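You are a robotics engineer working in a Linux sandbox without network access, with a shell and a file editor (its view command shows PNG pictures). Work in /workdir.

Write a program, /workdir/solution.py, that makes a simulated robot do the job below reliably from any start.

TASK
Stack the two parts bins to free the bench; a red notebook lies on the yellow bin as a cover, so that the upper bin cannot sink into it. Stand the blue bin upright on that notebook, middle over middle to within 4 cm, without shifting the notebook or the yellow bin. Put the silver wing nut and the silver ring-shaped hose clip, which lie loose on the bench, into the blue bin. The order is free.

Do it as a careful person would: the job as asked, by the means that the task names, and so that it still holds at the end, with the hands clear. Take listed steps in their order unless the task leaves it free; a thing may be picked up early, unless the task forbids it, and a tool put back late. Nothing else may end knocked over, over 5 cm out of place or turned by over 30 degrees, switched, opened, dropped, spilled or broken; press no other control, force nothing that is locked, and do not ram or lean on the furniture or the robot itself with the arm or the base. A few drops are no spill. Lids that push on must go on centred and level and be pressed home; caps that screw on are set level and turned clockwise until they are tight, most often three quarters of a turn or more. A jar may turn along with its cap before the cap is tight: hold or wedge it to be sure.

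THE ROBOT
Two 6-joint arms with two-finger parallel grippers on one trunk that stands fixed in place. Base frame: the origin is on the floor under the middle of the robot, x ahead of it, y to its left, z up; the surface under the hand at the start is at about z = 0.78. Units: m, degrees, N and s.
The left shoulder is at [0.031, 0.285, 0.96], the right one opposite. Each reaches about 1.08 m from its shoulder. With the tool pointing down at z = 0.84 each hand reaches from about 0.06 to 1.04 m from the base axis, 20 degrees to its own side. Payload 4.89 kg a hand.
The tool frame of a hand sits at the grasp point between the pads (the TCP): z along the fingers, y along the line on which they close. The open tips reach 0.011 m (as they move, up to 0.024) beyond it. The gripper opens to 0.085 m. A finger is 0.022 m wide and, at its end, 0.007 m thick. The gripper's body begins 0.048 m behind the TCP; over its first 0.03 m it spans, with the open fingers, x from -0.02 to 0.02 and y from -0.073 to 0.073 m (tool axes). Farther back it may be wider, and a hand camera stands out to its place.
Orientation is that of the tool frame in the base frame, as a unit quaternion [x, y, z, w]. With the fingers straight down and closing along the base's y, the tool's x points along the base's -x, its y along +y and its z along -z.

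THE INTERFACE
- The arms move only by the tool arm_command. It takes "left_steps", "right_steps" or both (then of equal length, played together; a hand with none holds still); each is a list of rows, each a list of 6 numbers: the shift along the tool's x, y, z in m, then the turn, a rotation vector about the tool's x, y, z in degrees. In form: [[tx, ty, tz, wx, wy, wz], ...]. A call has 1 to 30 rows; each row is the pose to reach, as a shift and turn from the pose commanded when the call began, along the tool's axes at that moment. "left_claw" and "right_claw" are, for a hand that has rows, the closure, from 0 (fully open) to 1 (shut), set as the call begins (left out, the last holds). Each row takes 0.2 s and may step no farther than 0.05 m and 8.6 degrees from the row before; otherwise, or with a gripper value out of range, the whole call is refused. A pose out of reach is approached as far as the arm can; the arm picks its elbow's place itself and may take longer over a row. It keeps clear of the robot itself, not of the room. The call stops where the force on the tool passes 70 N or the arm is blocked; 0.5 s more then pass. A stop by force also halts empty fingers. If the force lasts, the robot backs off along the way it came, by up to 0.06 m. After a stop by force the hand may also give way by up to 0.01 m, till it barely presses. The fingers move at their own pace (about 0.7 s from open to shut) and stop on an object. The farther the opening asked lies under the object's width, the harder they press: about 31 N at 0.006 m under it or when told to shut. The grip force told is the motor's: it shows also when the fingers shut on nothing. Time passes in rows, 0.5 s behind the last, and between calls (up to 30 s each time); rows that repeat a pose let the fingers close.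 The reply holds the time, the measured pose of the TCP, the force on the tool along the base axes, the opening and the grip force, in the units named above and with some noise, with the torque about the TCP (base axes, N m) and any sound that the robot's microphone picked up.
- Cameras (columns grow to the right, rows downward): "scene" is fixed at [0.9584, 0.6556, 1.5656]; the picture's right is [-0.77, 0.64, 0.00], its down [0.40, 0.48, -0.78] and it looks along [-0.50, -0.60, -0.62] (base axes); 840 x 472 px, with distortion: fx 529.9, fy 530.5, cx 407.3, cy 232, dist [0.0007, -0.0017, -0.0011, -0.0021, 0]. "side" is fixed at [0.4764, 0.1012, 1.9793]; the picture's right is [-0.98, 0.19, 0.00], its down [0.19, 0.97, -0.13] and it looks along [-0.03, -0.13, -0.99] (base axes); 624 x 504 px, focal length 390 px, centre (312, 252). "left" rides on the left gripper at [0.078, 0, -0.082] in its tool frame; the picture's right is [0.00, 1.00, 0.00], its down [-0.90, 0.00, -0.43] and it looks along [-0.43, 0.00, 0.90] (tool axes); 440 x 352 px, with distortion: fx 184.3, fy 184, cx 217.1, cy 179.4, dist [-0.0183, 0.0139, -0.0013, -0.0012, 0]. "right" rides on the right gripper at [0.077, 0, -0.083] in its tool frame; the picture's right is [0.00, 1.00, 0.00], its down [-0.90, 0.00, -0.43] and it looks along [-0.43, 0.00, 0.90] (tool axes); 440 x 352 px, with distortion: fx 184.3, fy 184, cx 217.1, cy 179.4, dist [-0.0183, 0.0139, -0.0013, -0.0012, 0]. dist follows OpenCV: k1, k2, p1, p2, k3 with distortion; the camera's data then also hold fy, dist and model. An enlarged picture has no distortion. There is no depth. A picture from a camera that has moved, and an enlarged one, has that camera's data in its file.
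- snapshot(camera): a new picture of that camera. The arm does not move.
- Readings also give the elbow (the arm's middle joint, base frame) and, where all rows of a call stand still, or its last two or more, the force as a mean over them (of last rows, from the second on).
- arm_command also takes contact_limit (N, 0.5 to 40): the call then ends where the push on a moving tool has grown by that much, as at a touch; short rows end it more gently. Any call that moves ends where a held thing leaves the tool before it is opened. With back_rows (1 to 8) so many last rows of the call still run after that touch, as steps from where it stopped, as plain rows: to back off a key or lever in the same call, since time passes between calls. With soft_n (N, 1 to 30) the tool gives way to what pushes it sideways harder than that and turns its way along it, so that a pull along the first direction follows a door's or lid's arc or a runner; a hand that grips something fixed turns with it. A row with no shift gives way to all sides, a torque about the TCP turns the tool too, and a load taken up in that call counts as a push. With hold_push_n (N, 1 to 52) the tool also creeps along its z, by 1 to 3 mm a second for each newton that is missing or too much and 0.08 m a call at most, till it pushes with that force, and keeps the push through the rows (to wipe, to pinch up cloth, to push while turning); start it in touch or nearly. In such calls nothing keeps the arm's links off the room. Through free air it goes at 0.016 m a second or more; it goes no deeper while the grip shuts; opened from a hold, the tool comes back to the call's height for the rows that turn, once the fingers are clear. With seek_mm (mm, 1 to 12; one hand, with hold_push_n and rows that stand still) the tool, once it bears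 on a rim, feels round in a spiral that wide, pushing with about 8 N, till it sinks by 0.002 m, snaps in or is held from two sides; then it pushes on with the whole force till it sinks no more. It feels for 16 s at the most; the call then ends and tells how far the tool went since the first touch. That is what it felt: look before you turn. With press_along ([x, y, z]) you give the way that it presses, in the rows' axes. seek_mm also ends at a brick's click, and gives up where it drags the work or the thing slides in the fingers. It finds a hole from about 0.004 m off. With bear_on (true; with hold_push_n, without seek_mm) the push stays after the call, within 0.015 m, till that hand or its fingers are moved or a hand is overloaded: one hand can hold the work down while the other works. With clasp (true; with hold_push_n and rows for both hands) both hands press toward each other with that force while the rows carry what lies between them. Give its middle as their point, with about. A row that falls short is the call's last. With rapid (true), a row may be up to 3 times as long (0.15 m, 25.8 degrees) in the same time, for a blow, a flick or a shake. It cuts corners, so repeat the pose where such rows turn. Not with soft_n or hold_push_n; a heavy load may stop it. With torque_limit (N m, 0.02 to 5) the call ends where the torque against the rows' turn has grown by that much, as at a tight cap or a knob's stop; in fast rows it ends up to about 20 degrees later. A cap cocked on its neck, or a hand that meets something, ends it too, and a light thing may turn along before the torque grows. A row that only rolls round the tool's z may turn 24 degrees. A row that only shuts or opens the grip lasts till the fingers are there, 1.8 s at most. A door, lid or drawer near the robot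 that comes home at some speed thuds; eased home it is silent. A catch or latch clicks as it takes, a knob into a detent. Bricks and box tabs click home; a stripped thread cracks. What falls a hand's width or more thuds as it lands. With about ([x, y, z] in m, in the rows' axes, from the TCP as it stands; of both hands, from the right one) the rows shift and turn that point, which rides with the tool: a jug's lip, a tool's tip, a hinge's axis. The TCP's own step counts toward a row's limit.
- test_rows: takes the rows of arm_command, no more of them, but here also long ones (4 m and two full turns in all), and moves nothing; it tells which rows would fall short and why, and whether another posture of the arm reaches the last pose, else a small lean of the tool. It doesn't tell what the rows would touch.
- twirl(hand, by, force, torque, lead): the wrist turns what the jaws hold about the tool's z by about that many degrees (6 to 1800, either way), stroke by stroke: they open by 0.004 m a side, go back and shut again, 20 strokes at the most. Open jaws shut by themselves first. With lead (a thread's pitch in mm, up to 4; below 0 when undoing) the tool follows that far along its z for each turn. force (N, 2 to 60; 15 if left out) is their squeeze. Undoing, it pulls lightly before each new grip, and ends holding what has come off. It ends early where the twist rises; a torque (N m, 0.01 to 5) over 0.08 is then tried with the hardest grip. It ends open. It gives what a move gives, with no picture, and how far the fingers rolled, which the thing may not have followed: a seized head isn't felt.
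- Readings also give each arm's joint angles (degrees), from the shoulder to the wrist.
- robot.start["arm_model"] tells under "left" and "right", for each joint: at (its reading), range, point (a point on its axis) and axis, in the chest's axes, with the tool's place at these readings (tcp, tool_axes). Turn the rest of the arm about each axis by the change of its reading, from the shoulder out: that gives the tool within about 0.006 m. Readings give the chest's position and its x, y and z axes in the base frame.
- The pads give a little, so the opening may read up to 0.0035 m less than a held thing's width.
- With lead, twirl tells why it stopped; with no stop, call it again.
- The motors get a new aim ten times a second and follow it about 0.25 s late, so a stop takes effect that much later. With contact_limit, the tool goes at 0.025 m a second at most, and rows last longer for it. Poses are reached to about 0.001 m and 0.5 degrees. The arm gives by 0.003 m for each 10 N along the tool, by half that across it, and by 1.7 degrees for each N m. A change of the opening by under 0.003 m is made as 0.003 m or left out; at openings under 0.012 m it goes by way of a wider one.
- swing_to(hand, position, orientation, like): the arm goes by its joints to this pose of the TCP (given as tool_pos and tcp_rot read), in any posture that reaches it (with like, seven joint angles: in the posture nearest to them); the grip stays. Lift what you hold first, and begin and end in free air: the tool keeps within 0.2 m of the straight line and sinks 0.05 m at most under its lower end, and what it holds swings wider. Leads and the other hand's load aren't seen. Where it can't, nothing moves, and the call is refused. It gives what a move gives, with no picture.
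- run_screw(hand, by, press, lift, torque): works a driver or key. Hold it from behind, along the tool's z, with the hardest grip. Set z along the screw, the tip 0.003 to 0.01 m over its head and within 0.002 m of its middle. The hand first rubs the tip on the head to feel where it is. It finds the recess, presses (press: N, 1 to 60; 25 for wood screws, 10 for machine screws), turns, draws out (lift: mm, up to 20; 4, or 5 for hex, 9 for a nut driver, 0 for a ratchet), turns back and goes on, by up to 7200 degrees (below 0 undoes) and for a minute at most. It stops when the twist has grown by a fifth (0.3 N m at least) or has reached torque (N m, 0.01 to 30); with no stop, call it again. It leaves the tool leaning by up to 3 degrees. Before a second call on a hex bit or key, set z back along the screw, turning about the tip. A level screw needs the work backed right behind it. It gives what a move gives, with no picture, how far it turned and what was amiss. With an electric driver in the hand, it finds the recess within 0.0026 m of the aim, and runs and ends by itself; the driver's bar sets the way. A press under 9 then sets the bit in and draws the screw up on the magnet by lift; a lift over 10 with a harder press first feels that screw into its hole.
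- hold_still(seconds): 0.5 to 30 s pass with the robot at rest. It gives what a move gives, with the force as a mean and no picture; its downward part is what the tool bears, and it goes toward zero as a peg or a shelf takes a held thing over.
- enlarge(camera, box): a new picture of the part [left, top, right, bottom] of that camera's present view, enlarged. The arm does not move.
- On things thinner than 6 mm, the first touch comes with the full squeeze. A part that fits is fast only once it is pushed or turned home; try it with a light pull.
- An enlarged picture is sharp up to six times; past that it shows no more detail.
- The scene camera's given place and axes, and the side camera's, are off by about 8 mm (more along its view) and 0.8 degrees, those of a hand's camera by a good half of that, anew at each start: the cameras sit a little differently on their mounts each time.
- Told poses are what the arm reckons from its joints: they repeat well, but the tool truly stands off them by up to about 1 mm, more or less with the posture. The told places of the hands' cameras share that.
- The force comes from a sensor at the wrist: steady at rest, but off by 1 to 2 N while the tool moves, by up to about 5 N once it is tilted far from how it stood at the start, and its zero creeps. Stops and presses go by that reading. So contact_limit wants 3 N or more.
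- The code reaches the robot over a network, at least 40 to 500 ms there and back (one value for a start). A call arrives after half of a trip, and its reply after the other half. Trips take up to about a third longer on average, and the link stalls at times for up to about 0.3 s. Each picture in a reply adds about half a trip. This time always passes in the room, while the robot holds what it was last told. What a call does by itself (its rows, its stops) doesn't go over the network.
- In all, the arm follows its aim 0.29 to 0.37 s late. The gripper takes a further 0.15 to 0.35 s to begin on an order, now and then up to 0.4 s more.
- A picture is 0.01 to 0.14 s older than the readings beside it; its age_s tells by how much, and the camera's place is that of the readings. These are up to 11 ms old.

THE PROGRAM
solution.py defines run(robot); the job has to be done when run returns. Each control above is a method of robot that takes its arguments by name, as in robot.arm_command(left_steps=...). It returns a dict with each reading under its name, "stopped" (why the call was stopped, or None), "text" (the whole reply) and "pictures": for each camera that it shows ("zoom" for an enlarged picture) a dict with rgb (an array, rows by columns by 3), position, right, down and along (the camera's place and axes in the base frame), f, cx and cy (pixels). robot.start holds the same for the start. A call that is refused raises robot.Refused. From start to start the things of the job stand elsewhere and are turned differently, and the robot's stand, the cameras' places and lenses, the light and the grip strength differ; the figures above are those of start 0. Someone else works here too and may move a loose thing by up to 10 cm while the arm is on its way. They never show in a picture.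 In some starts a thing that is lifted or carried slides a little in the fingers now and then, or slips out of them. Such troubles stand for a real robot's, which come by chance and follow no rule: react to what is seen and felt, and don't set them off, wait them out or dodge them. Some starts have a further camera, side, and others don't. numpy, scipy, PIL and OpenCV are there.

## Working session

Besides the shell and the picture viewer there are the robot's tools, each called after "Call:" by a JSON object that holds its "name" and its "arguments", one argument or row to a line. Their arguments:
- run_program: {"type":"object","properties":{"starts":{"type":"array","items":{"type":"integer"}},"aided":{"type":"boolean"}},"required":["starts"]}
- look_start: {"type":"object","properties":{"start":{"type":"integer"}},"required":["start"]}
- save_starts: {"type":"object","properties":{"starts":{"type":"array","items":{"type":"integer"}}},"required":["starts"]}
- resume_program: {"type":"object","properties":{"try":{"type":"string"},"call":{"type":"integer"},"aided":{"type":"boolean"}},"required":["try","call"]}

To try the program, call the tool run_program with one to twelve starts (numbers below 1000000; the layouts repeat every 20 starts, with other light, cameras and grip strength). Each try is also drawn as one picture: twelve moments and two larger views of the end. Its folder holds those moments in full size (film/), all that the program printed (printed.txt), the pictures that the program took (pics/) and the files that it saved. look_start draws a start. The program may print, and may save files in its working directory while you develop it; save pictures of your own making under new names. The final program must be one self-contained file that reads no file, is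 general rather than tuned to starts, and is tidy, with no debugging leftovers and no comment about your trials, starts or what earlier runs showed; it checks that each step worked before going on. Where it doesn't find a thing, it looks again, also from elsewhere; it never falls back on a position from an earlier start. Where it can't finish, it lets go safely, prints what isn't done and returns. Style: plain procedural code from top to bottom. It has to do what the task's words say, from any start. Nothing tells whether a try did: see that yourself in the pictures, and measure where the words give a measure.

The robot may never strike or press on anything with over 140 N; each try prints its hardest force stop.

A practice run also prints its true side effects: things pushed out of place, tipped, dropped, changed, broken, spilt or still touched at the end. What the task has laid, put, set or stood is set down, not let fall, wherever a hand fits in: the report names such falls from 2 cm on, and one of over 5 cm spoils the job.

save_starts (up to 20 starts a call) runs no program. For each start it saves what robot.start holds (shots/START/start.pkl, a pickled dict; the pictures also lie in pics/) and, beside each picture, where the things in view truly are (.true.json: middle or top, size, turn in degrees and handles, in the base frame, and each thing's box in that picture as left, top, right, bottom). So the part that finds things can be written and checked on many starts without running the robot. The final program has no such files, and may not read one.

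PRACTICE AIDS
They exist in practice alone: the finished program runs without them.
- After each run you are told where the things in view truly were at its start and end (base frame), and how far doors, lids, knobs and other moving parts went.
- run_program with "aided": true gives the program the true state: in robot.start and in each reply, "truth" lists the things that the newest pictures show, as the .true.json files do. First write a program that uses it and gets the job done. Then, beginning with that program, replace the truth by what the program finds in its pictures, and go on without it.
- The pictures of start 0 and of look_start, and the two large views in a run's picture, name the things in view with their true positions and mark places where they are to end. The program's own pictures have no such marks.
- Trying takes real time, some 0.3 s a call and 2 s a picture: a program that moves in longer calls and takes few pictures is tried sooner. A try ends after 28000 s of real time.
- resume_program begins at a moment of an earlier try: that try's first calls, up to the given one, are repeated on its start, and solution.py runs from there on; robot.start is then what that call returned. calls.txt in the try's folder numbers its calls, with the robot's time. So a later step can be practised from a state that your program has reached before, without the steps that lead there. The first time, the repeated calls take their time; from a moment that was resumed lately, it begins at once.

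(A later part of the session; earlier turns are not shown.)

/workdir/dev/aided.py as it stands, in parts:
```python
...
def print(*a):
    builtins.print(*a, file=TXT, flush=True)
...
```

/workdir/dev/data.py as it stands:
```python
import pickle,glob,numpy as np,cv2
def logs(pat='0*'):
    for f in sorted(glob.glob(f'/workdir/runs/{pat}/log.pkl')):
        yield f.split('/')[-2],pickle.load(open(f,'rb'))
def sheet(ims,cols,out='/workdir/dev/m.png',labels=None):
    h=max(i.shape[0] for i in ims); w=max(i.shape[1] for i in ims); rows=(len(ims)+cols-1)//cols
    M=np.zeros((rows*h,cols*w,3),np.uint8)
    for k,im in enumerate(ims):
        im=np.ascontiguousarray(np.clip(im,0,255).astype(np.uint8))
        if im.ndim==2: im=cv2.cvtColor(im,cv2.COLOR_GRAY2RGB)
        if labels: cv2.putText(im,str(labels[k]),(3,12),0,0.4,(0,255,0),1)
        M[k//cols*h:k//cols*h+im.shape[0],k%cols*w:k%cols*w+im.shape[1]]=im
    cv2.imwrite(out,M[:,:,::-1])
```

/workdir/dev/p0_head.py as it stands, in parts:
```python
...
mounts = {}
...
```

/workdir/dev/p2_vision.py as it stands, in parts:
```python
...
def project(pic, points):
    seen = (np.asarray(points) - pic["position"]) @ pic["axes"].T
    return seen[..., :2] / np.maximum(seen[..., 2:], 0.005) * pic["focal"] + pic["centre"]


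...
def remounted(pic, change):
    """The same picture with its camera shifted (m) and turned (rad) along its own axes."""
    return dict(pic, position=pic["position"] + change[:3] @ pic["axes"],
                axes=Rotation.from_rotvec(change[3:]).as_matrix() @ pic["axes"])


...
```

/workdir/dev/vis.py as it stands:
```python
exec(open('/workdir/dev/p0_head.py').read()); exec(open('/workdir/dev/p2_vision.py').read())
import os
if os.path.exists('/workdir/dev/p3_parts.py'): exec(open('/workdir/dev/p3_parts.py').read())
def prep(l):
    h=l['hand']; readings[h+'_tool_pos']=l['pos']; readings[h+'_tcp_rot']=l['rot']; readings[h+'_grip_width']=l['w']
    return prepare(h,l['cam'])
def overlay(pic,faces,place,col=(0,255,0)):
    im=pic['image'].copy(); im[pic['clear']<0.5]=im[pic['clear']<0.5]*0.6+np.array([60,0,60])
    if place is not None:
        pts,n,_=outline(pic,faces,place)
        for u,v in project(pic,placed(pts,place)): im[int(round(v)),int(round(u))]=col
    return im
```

View /workdir/dev/m.png

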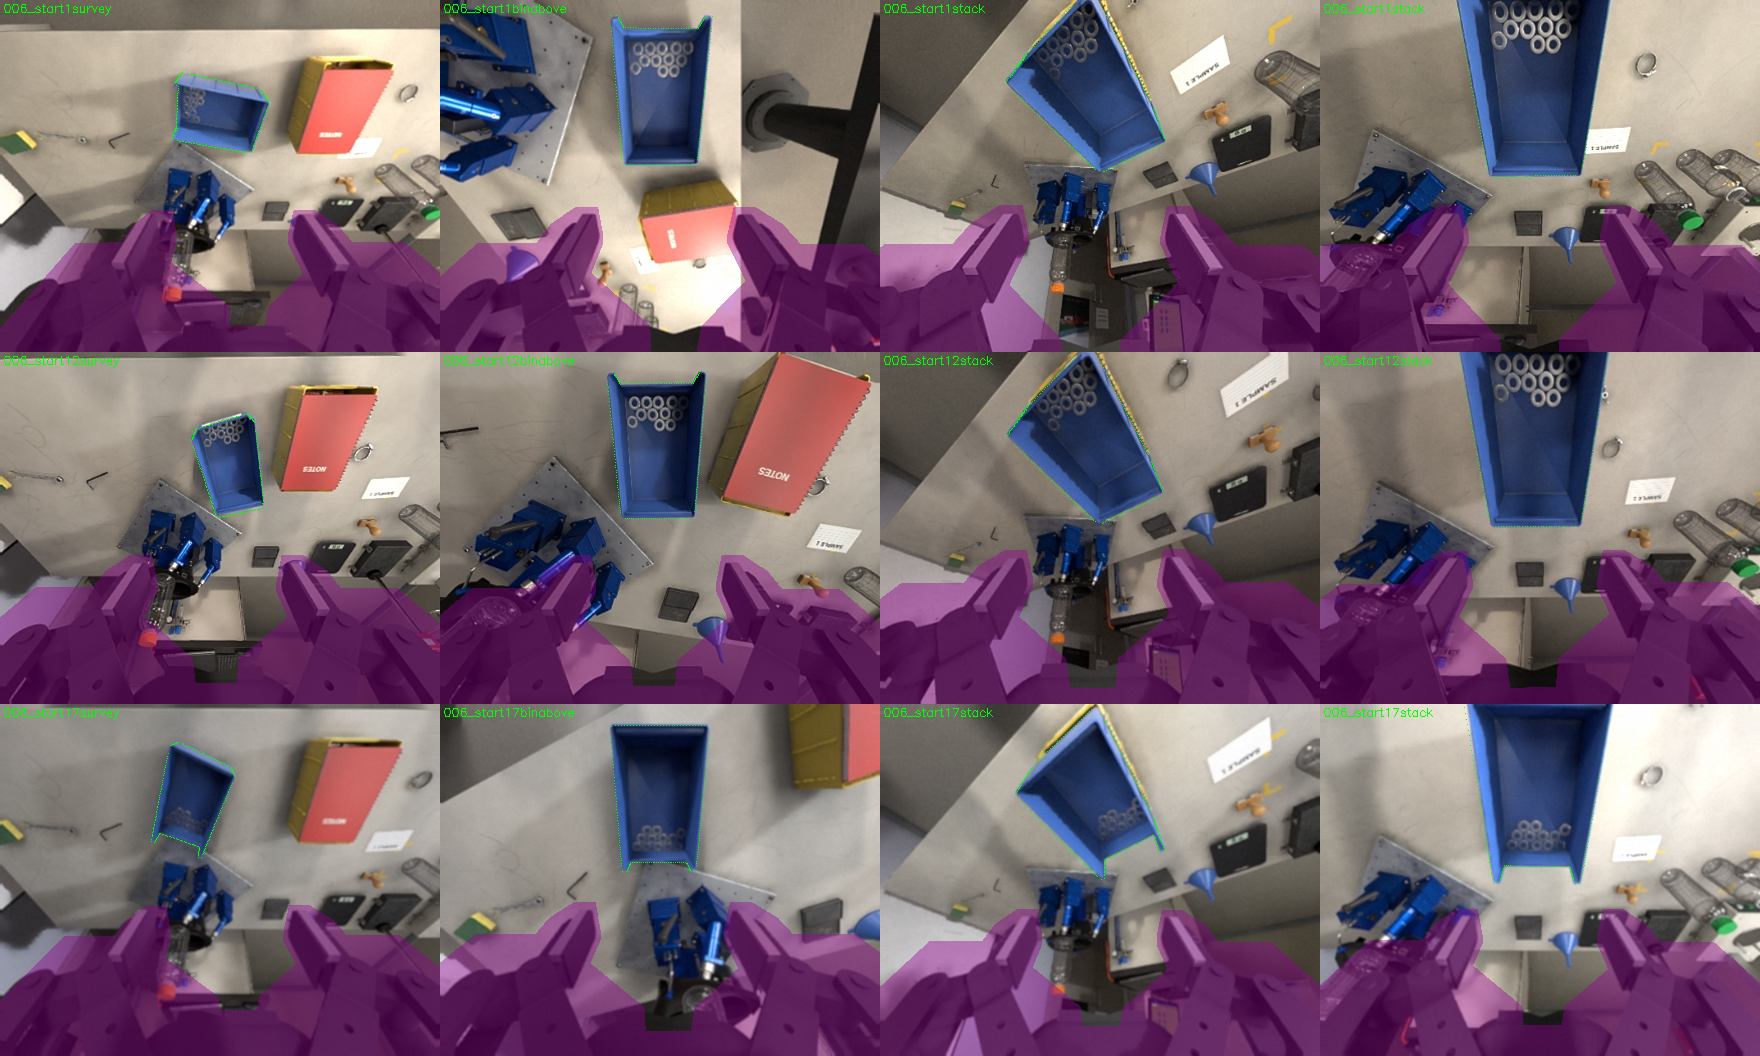

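```bash
cd /workdir/dev; cat > ba.py <<'E'
from data import *; from vis import *
import vis,itertools
np.set_printoptions(precision=1,suppress=True,linewidth=200)
def rawpics(L,h,tags=None):
    out=[]
    for l in L:
        if l['hand']!=h or 'dist' not in l['cam'] or l['w']<0.084: continue
        if tags and not l['tag'].startswith(tags): continue
        p=prep(l); c=l['cam']; p=dict(p,position=np.array(c['position']),axes=np.array([c['right'],c['down'],c['along']]),tag=l['tag']); out.append(p)
    return out
sift=cv2.SIFT_create(contrastThreshold=0.015,enable_precise_upscale=True)
def ba(pics):
    F=[sift.detectAndCompute(cv2.cvtColor(p['image'].astype(np.uint8),cv2.COLOR_RGB2GRAY),p['clear'].astype(np.uint8)) for p in pics]
    pairs=[]
    for i,j in itertools.combinations(range(len(pics)),2):
        if np.linalg.norm(pics[i]['position']-pics[j]['position'])<0.03 or F[i][1] is None or F[j][1] is None or len(F[j][0])<3: continue
        m=[a for a,b in cv2.BFMatcher().knnMatch(F[i][1],F[j][1],k=2) if a.distance<0.75*b.distance]
        if len(m)>4: pairs.append((i,j,np.array([F[i][0][a.queryIdx].pt for a in m]),np.array([F[j][0][a.trainIdx].pt for a in m])))
    def res(c):
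        P=[remounted(p,c) for p in pics]; out=[]
        for i,j,a,b in pairs:
            ra=(a-P[i]['centre'])/P[i]['focal']@P[i]['axes'][:2]+P[i]['axes'][2]; rb=(b-P[j]['centre'])/P[j]['focal']@P[j]['axes'][:2]+P[j]['axes'][2]
            t=P[j]['position']-P[i]['position']; na=np.cross(t,ra); nb=np.cross(t,rb)
            out.append(184*(na*rb).sum(1)/np.sqrt(((na@P[j]['axes'][:2].T)**2).sum(1)+((nb@P[i]['axes'][:2].T)**2).sum(1)))
        return np.concatenate(out)
    c=np.zeros(6); sp=np.array([0.008]*3+[0.02]*3)
    for fs in (4,1.5,0.5,0.3):
        r=least_squares(lambda c:np.r_[res(c),0.3*c/sp],c,loss='cauchy',f_scale=fs,x_scale=sp); c=r.x
    e=res(c); cov=np.linalg.inv(r.jac.T@r.jac)*0.3**2
    return c,(np.abs(e)<1).sum(),len(e),np.median(np.abs(e)),np.sqrt(np.diag(cov))
if __name__=='__main__':
  for n,L in logs('006*'):
    for h in('left','right'):
        mounts.clear(); pics=rawpics(L,h); c,a,b,med,sd=ba(pics); f=mounts[h]['change']
        g=lambda c: (project(remounted(pics[0],c),pics[0]['position']+np.array([0,0.02,0.115])@pics[0]['axes'])-project(pics[0],pics[0]['position']+np.array([0,0.02,0.115])@pics[0]['axes']))/184*115
        print(n,h[0],len(pics),a,b,'%.2f'%med,'BA',c*1000,'sd',sd*1000,'| fingers',f*1000,'| at tips mm',g(c)-g(f))
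E
time python3 ba.py
```

```text
006_start1 l 11 658 1473 1.85 BA [ 7.6  4.5  8.7 -4.2  6.3  0.6] sd [0.3 0.7 1.1 0.9 0.8 0.8] | fingers [ 1.5  2.2 10.9  0.5 -0.8 -0.1] | at tips mm [-5.8 -2.4]
006_start1 r 3 63 95 0.35 BA [-4.8 -2.1  1.6  6.6  8.4  3.4] sd [1.7 4.8 6.3 2.4 1.9 3.3] | fingers [-5.1  1.9  3.7  0.7  2.2  3.4] | at tips mm [0.4 3. ]
006_start12 l 9 699 1266 0.70 BA [ 2.7  5.1  5.  -1.3 -2.8 -4.5] sd [0.5 0.5 1.1 1.3 0.9 0.8] | fingers [ 0.6  5.8  5.5  0.2 -1.1 -2.4] | at tips mm [-2.3  0.8]
006_start12 r 3 72 126 0.44 BA [ 1.7  7.8  0.3 -6.3  8.7 -3.5] sd [3.6 6.3 2.3 4.  4.5 3.9] | fingers [0.5 2.9 0.3 0.5 0.8 2.2] | at tips mm [-0.2 -4. ]
006_start17 l 9 738 1169 0.45 BA [-1.1 -1.2 -7.5 -2.8 -0.1  6.3] sd [0.3 0.5 0.8 0.9 0.8 0.6] | fingers [-2.  -0.5 -4.9  0.1  1.2  3.5] | at tips mm [-1.   0.6]
006_start17 r 3 76 127 0.56 BA [-4.   1.4 -1.3  2.9 -4.   4.4] sd [3.9 5.  4.5 4.6 4.9 6.4] | fingers [-3.4  6.1  2.7  0.1  0.6  0.9] | at tips mm [-0.1  3.8]
006_start2 l 11 839 1577 0.73 BA [-0.4 -2.5 10.6  2.9  1.1 -7.2] sd [0.5 0.7 1.  1.1 0.8 0.7] | fingers [-1.9 -1.6 11.   0.  -1.1 -4.6] | at tips mm [-1.4  0.7]
006_start2 r 3 46 98 1.37 BA [  0.3  18.3   1.7 -16.6  -8.2  -0.4] sd [ 6.3 10.3  8.2  5.9  6.2 11.7] | fingers [-1.7 -3.9 -6.4 -0.3 -0.4 -1.7] | at tips mm [ -2.8 -19. ]
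006_start3 l 11 646 1388 1.73 BA [ 1.1 -1.  -3.5 -7.6  7.8  1.4] sd [0.9 1.  1.3 1.3 1.1 0.7] | fingers [-4.1 -4.6  2.6 -0.4  1.6  1.6] | at tips mm [-4.6 -4. ]
006_start3 r 3 56 102 0.75 BA [ 28.6 -45.5  11.6 -10.8  22.3  -1.9] sd [2.  6.9 8.  5.1 3.8 5.9] | fingers [-0.7 -3.8 -4.9 -0.8  0.5  0.2] | at tips mm [-29.9  51.2]
006_start7 l 9 515 1021 0.89 BA [1.9 2.  1.4 7.4 7.8 0.3] sd [1.1 1.1 1.5 1.6 1.5 1.1] | fingers [-0.8  1.   1.6  0.4  0.9  1.2] | at tips mm [-1.9 -1.9]
006_start7 r 3 37 69 0.70 BA [-25.9   0.4  37.3  -5.3 -17.8 -27.4] sd [4.2 6.9 5.4 5.8 4.7 4.4] | fingers [-0.2  4.4  3.1  0.2 -1.  -3.7] | at tips mm [36.8 12.4]
real	0m26.215s
user	0m27.245s
sys	0m1.629s
```

```bash
cd /workdir && ls -la . dev runs && cat dev/p0_head.py && cat dev/p2_vision.py
```

```text
.:
total 40
drwxr-xr-x  7 agent agent  4096 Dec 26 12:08 .
drwxr-xr-x 22 root  root   4096 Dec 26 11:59 ..
drwxr-xr-x  2 agent agent  4096 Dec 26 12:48 dev
drwxr-xr-x  2 agent agent  4096 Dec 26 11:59 pics
drwxr-xr-x 14 agent agent  4096 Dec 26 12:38 runs
drwxr-xr-x 22 agent agent  4096 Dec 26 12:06 shots
-rw-r--r--  1 agent agent 12211 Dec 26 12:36 solution.py
drwxr-xr-x  3 agent agent  4096 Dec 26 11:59 start0

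dev:
total 13732
drwxr-xr-x 2 agent agent    4096 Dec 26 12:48 .
drwxr-xr-x 7 agent agent    4096 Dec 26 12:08 ..
-rw-r--r-- 1 agent agent   12211 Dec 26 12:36 aided.py
-rw-r--r-- 1 agent agent    2440 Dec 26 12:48 ba.py
-rw-r--r-- 1 agent agent    1355 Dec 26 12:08 base.py
-rw-r--r-- 1 agent agent     720 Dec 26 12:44 data.py
-rwxr-xr-x 1 agent agent     208 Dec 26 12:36 logs.sh
-rw-r--r-- 1 agent agent 2611408 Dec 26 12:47 m.png
-rw-r--r-- 1 agent agent     574 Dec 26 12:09 mont.py
-rw-r--r-- 1 agent agent    2925 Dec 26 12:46 p0_head.py
-rw-r--r-- 1 agent agent   10755 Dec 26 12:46 p2_vision.py
-rw-r--r-- 1 agent agent    1123 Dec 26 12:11 rect.py
-rw-r--r-- 1 agent agent 3308226 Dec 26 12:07 sc0.png
-rw-r--r-- 1 agent agent 3589729 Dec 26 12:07 sc1.png
-rw-r--r-- 1 agent agent 3274401 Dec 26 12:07 sc2.png
-rw-r--r-- 1 agent agent 1193148 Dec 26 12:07 sc3.png
-rw-r--r-- 1 agent agent     843 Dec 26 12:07 summ.py
-rw-r--r-- 1 agent agent    1180 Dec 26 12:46 t1.py
-rw-r--r-- 1 agent agent     663 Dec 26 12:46 vis.py

runs:
total 56
drwxr-xr-x 14 agent agent 4096 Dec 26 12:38 .
drwxr-xr-x  7 agent agent 4096 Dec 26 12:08 ..
drwxr-xr-x  4 agent agent 4096 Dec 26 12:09 002_start0
drwxr-xr-x  4 agent agent 4096 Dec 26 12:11 003_start14
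drwxr-xr-x  4 agent agent 4096 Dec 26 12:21 004_start13
drwxr-xr-x  4 agent agent 4096 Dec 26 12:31 005_start2
drwxr-xr-x  4 agent agent 4096 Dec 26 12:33 005_start4
drwxr-xr-x  4 agent agent 4096 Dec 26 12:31 005_start7
drwxr-xr-x  4 agent agent 4096 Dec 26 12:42 006_start1
drwxr-xr-x  4 agent agent 4096 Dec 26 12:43 006_start12
drwxr-xr-x  4 agent agent 4096 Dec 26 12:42 006_start17
drwxr-xr-x  4 agent agent 4096 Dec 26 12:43 006_start2
drwxr-xr-x  4 agent agent 4096 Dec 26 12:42 006_start3
drwxr-xr-x  4 agent agent 4096 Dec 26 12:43 006_start7
"""Stand the blue bin on the notebook that covers the yellow bin, then put the wing nut and the hose clip into it.

Lengths are in m, angles in degrees, places in the base frame.  A hand's attitude is (yaw, pitch): at (0, 0) the
fingers point down and the camera is on the robot's side; a negative pitch leans the wrist toward the camera's side.
"""
import cv2
import numpy as np
from scipy import ndimage
from scipy.optimize import least_squares
from scipy.spatial.transform import Rotation

UP = np.array([0.0, 0.0, 1.0])
FINGERS_DOWN = Rotation.from_quat([0, 1, 0, 0])
SIDE = {"left": 1, "right": -1}
OPEN = 0.085
CAMERA_PLACE = np.array([0.077, 0.0, -0.082])

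BENCH = 0.78
BIN_HALF = np.array([0.075, 0.1175])
BIN_HEIGHT = 0.125
BIN_FRONT = 0.065
BIN_FLOOR = 0.004
BIN_WALL = 0.003
BOOK_HALF = np.array([0.075, 0.105])
BOOK_TOP = BENCH + BIN_HEIGHT + 0.013
STACK_TOP = BOOK_TOP + BIN_HEIGHT

readings = {}
mounts = {}


# ---------------------------------------------------------------- geometry

def unit(angle):
    return np.array([np.cos(np.radians(angle)), np.sin(np.radians(angle)), 0.0])


def heading(vector):
    return np.degrees(np.arctan2(vector[1], vector[0]))


def wrap(angle, about=0.0, period=360.0):
    return about + (angle - about + period / 2) % period - period / 2


def at_height(point, z):
    return np.array([point[0], point[1], z])


def apart(a, b):
    return float(np.hypot(a[0] - b[0], a[1] - b[1]))


def placed(points, place):
    """Model points in the base frame; a place is (x, y, z, yaw)."""
    return points @ np.array([unit(place[3]), unit(place[3] + 90), UP]) + place[:3]


def local(points, place):
    return (points - place[:3]) @ np.array([unit(place[3]), unit(place[3] + 90), UP]).T


def attitude(yaw, pitch=0.0, roll=0.0):
    return Rotation.from_euler("ZYX", [yaw, pitch, roll], degrees=True) * FINGERS_DOWN


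def tool_pose(hand):
    return np.array(readings[hand + "_tool_pos"], float), Rotation.from_quat(readings[hand + "_tcp_rot"])


def finger_reach(opening):
    """How far the finger tips stand beyond the TCP."""
    return 0.024 - 8.7 * (opening / 2 - 0.004) ** 2


def hand_blocks(opening):
    """The hand as convex blocks in the tool frame: pads, finger links, knuckles and palm."""
    tip, half = finger_reach(opening), opening / 2
    knuckle = 0.064 + 0.13 * opening
    outlines = [(0.011, [(half, tip), (half + 0.008, tip), (half + 0.015, tip - 0.015), (half + 0.015, tip - 0.038),
                         (half, tip - 0.038)]),
                (0.018, [(half + 0.004, tip - 0.035), (half + 0.033, tip - 0.035), (knuckle, -0.055), (knuckle, -0.09),
                         (0.008, -0.07), (0.008, -0.052)]),
                (0.036, [(0.0, -0.066), (0.03, -0.066), (0.04, -0.085), (0.0, -0.085)])]
    return [np.array([[x, side * y, z] for x in (-depth, depth) for y, z in outline])
            for depth, outline in outlines for side in (1, -1)]


# ---------------------------------------------------------------- pictures

def project(pic, points):
    seen = (np.asarray(points) - pic["position"]) @ pic["axes"].T
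    return seen[..., :2] / np.maximum(seen[..., 2:], 0.005) * pic["focal"] + pic["centre"]


def on_plane(pic, pixels, z):
    flat = (np.asarray(pixels, float) - pic["centre"]) / pic["focal"]
    rays = flat @ pic["axes"][:2] + pic["axes"][2]
    return pic["position"] + rays * (z - pic["position"][2]) / np.minimum(rays[..., 2:], -1e-3)


def sample(field, pixels):
    return ndimage.map_coordinates(field, [pixels[..., 1], pixels[..., 0]], order=1, cval=0.0)


def paint(canvas, pixels, value=1):
    hull = cv2.convexHull(np.clip(np.round(pixels * 16), -1e6, 1e6).astype(np.int32))
    cv2.fillConvexPoly(canvas, hull, value, cv2.LINE_8, 4)


def remounted(pic, change):
    """The same picture with its camera shifted (m) and turned (rad) along its own axes."""
    return dict(pic, position=pic["position"] + change[:3] @ pic["axes"],
                axes=Rotation.from_rotvec(change[3:]).as_matrix() @ pic["axes"])


def prepare(hand, raw):
    """A hand camera's picture without distortion, with the corrected camera pose and a mask of what the hand hides."""
    image = np.asarray(raw["rgb"], np.float32)
    focal = np.array([raw["f"], raw.get("fy", raw["f"])], float)
    centre = np.array([raw["cx"], raw["cy"]], float) - 0.5
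    if "dist" in raw:
        matrix = np.array([[focal[0], 0, centre[0]], [0, focal[1], centre[1]], [0, 0, 1]])
        maps = cv2.initUndistortRectifyMap(matrix, np.array(raw["dist"], float), None, matrix, image.shape[1::-1],
                                           cv2.CV_32FC1)
        image = cv2.remap(image, *maps, cv2.INTER_CUBIC, borderMode=cv2.BORDER_REPLICATE).clip(0, 255)
    pic = {"image": image, "focal": focal, "centre": centre, "position": np.array(raw["position"], float),
           "axes": np.array([raw["right"], raw["down"], raw["along"]], float)}
    mount = mounts.setdefault(hand, {"change": np.zeros(6), "views": []})
    position, turn = tool_pose(hand)
    opening = readings[hand + "_grip_width"]
    if "dist" in raw and opening > OPEN - 0.001:
        mount["views"].append(dict(pic, position=turn.inv().apply(pic["position"] - position),
                                   axes=turn.inv().apply(pic["axes"])))
        mount["change"] = calibrate(mount["views"][-8:])
    pic = remounted(pic, mount["change"])
    hidden = np.zeros(image.shape[:2], np.uint8)
    for block in hand_blocks(opening):
        paint(hidden, project(pic, turn.apply(block) + position))
    pic["clear"] = 1 - cv2.dilate(hidden, np.ones((9, 9), np.uint8)).astype(np.float32)
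    return pic


def nearest_fall(field, pixels, normals, reach):
    """Along each normal, the place where the field falls most steeply, and the size of that fall."""
    steps = np.arange(-reach - 1.5, reach + 1.6, 0.5)
    profile = sample(field, pixels[:, None] + steps[None, :, None] * normals[:, None])
    fall = profile[:, :-4] - profile[:, 4:]
    rows, best = np.arange(len(fall)), fall[:, 1:-1].argmax(1) + 1
    before, peak, after = fall[rows, best - 1], fall[rows, best], fall[rows, best + 1]
    offset = steps[best + 2] + np.clip(0.25 * (after - before) / np.maximum(2 * peak - before - after, 1e-6), -0.5, 0.5)
    return pixels + offset[:, None] * normals, peak


def edge_points(start, end, count):
    return start + np.linspace(0.06, 0.94, count)[:, None] * (np.asarray(end) - start)


def calibrate(views):
    """How a hand camera truly sits on its mount, from where it sees the edges of the open finger pads."""
    view = dict(views[0], position=np.mean([v["position"] for v in views], 0), axes=np.mean([v["axes"] for v in views], 0))
    dark = -np.log(np.mean([v["image"].mean(2) / v["image"].mean() for v in views], 0) + 0.2)
    points, normals = [], []
    for side in (1, -1):
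        y, tip = side * OPEN / 2, finger_reach(OPEN)
        for end in ([0.011, y, tip], [-0.011, y, tip - 0.034]):
            line = edge_points(np.array([-0.011, y, tip]), end, 20)
            along = project(view, line[-1]) - project(view, line[0])
            normal = np.array([along[1], -along[0]]) / np.linalg.norm(along)
            points.append(line)
            normals.append(np.tile(-side * np.sign(normal[0]) * normal, (len(line), 1)))
    points, normals = np.vstack(points), np.vstack(normals)
    shifts = np.mgrid[-12:13, -12:13, -12:13].reshape(3, -1).T * 0.0012
    pixels = project(view, points[::3] - (shifts @ view["axes"])[:, None])
    falls = sample(dark, pixels - 1.5 * normals[::3]) - sample(dark, pixels + 1.5 * normals[::3])
    change = np.r_[shifts[np.sqrt(falls.clip(0, 1)).mean(1).argmax()], 0, 0, 0]
    spread = np.array([0.005] * 3 + [0.005] * 3)
    for reach in (3, 2, 2):
        found, fall = nearest_fall(dark, project(remounted(view, change), points), normals, reach)
        weight = np.clip(fall / 0.2, 0, 1)
        change = least_squares(lambda c: np.r_[weight * ((project(remounted(view, c), points) - found) * normals).sum(1),
                                               1.5 * c / spread], change, loss="soft_l1", x_scale=spread).x
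    return change


# ---------------------------------------------------------------- finding the notebook and the blue bin

def blueness(image):
    red, _, blue = cv2.split(image)
    return (blue - red) / (blue + red + 10)


def redness(image):
    red, green, blue = cv2.split(image)
    return (red - green - np.abs(green - blue)) / (red + green + 10)


def bin_faces():
    (x, y), top, post = BIN_HALF, BIN_HEIGHT, BIN_HALF[0] - 0.01
    walls = [(-x, -y, -x, y, top), (x, -y, x, y, top), (-x, y, x, y, top),
             (-x, -y, x, -y, BIN_FRONT), (-x, -y, -post, -y, top), (post, -y, x, -y, top)]
    return [np.array([[ax, ay, 0], [bx, by, 0], [bx, by, z], [ax, ay, z]]) for ax, ay, bx, by, z in walls] + [flat_face(BIN_HALF)]


def flat_face(half):
    return np.array([[-1, -1, 0], [1, -1, 0], [1, 1, 0], [-1, 1, 0]]) * np.r_[half, 0]


def outline(pic, faces, place):
    """The model's points that lie on its visible silhouette, with their outward normals, and the silhouette itself."""
    covered = np.zeros(pic["clear"].shape, np.float32)
    points, normals = [], []
    for face in faces:
        corners = project(pic, placed(face, place))
        paint(covered, corners)
        for k in range(len(face)):
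            line = edge_points(face[k - 1], face[k], int(np.linalg.norm(face[k] - face[k - 1]) / 0.005) + 1)
            along = corners[k] - corners[k - 1]
            normal = np.array([along[1], -along[0]]) / (np.linalg.norm(along) + 1e-9)
            points += [line, line]
            normals += [np.tile(normal, (len(line), 1)), np.tile(-normal, (len(line), 1))]
    points, normals = np.vstack(points), np.vstack(normals)
    pixels = project(pic, placed(points, place))
    keep = (sample(covered, pixels + 1.5 * normals) < 0.3) & (sample(covered, pixels - 2 * normals) > 0.7)
    for step in (-4, 4):
        keep &= sample(pic["clear"], pixels + step * normals) > 0.99
    return points[keep], normals[keep], covered * pic["clear"]


def fit_outline(pics, colour, faces, place, reaches=(12, 8, 5, 3, 2)):
    """Shift and turn a model on its level till its silhouette meets the colour's edges.

    Gives the place, and a score up to 1: the share of the silhouette that meets an edge, less the share that lacks the colour.
    """
    place = np.array(place, float)
    fields = [colour(pic["image"]) for pic in pics]
    for reach in reaches:
        marks = []
        for pic, field in zip(pics, fields):
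            points, normals, covered = outline(pic, faces, place)
            if len(points):
                found, fall = nearest_fall(field.clip(-0.1, 0.4), project(pic, placed(points, place)), normals, reach)
                marks.append((pic, points, normals, found, np.clip(fall / 0.08, 0, 1), covered, field))
        if sum(len(mark[1]) for mark in marks) < 25:
            return place, 0.0

        def misses(step):
            moved = place + [step[0] / 1000, step[1] / 1000, 0, step[2]]
            return np.concatenate([((project(pic, placed(points, moved)) - found) * normals).sum(1)
                                   for pic, points, normals, found, *_ in marks])

        weight = np.concatenate([mark[4] for mark in marks])
        step = least_squares(lambda s: np.r_[weight * misses(s), 0.05 * s], np.zeros(3), loss="cauchy", f_scale=reach / 3).x
        met = np.mean((np.abs(misses(step)) < 2) & (weight > 0.4))
        place += [step[0] / 1000, step[1] / 1000, 0, step[2]]
    lacking = sum((m[5] * (m[6] < 0.08)).sum() for m in marks) / sum(m[5].sum() for m in marks)
    return place, met - lacking


def rectangle_guesses(pics, colour, half, z, count=4):
    """Where a level rectangle of that colour may lie at height z."""
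    cell = 0.008
    grid = np.dstack([*np.mgrid[0.15:1.1:cell, -0.95:0.95:cell], ])
    grid = np.dstack([grid, np.full(grid.shape[:2], z)])
    votes, seen = 0, 0
    for pic in pics:
        pixels = project(pic, grid)
        clear = sample(pic["clear"], pixels)
        votes = votes + clear * np.clip((sample(colour(pic["image"]), pixels) - 0.12) / 0.06, -1, 1)
        seen = seen + clear
    votes = np.float32(votes / np.maximum(seen, 1))
    offsets = np.dstack([*np.mgrid[-22:23, -22:23] * cell, np.zeros((45, 45))])
    yaws, scores = np.arange(0, 180, 6), []
    for yaw in yaws:
        beyond = (np.abs(local(offsets, np.array([0, 0, 0, yaw]))[..., :2]) - half).max(2)
        inside, around = beyond < 0, (beyond > 0) & (beyond < 0.03)
        scores.append(cv2.filter2D(votes, -1, np.float32(inside / inside.sum() - 0.5 * around / around.sum())))
    best, turn = np.max(scores, 0), np.argmax(scores, 0)
    peaks = np.argwhere((best == ndimage.maximum_filter(best, 7)) & (best > 0.3))
    peaks = sorted(peaks, key=lambda p: -best[tuple(p)])[:count]
    return [np.r_[grid[tuple(p)], yaws[turn[tuple(p)]]] for p in peaks]


def best_fit(pics, colour, faces, guesses, least):
    place, score = max((fit_outline(pics, colour, faces, guess) for guess in guesses), key=lambda fit: fit[1], default=(None, 0))
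    return place if score > least else None


def spot_notebook(pics):
    return best_fit(pics, redness, [flat_face(BOOK_HALF)], rectangle_guesses(pics, redness, BOOK_HALF, BOOK_TOP), 0.5)


def spot_bin(pics, level):
    """The blue bin standing at that level; its open front is on the side of its own -y."""
    guesses = [np.array([x, y, level, yaw + turn]) for x, y, _, yaw in rectangle_guesses(pics, blueness, BIN_HALF, level + 0.1)
               for turn in (0, 180)]
    return best_fit(pics, blueness, bin_faces(), guesses, 0.5)
```

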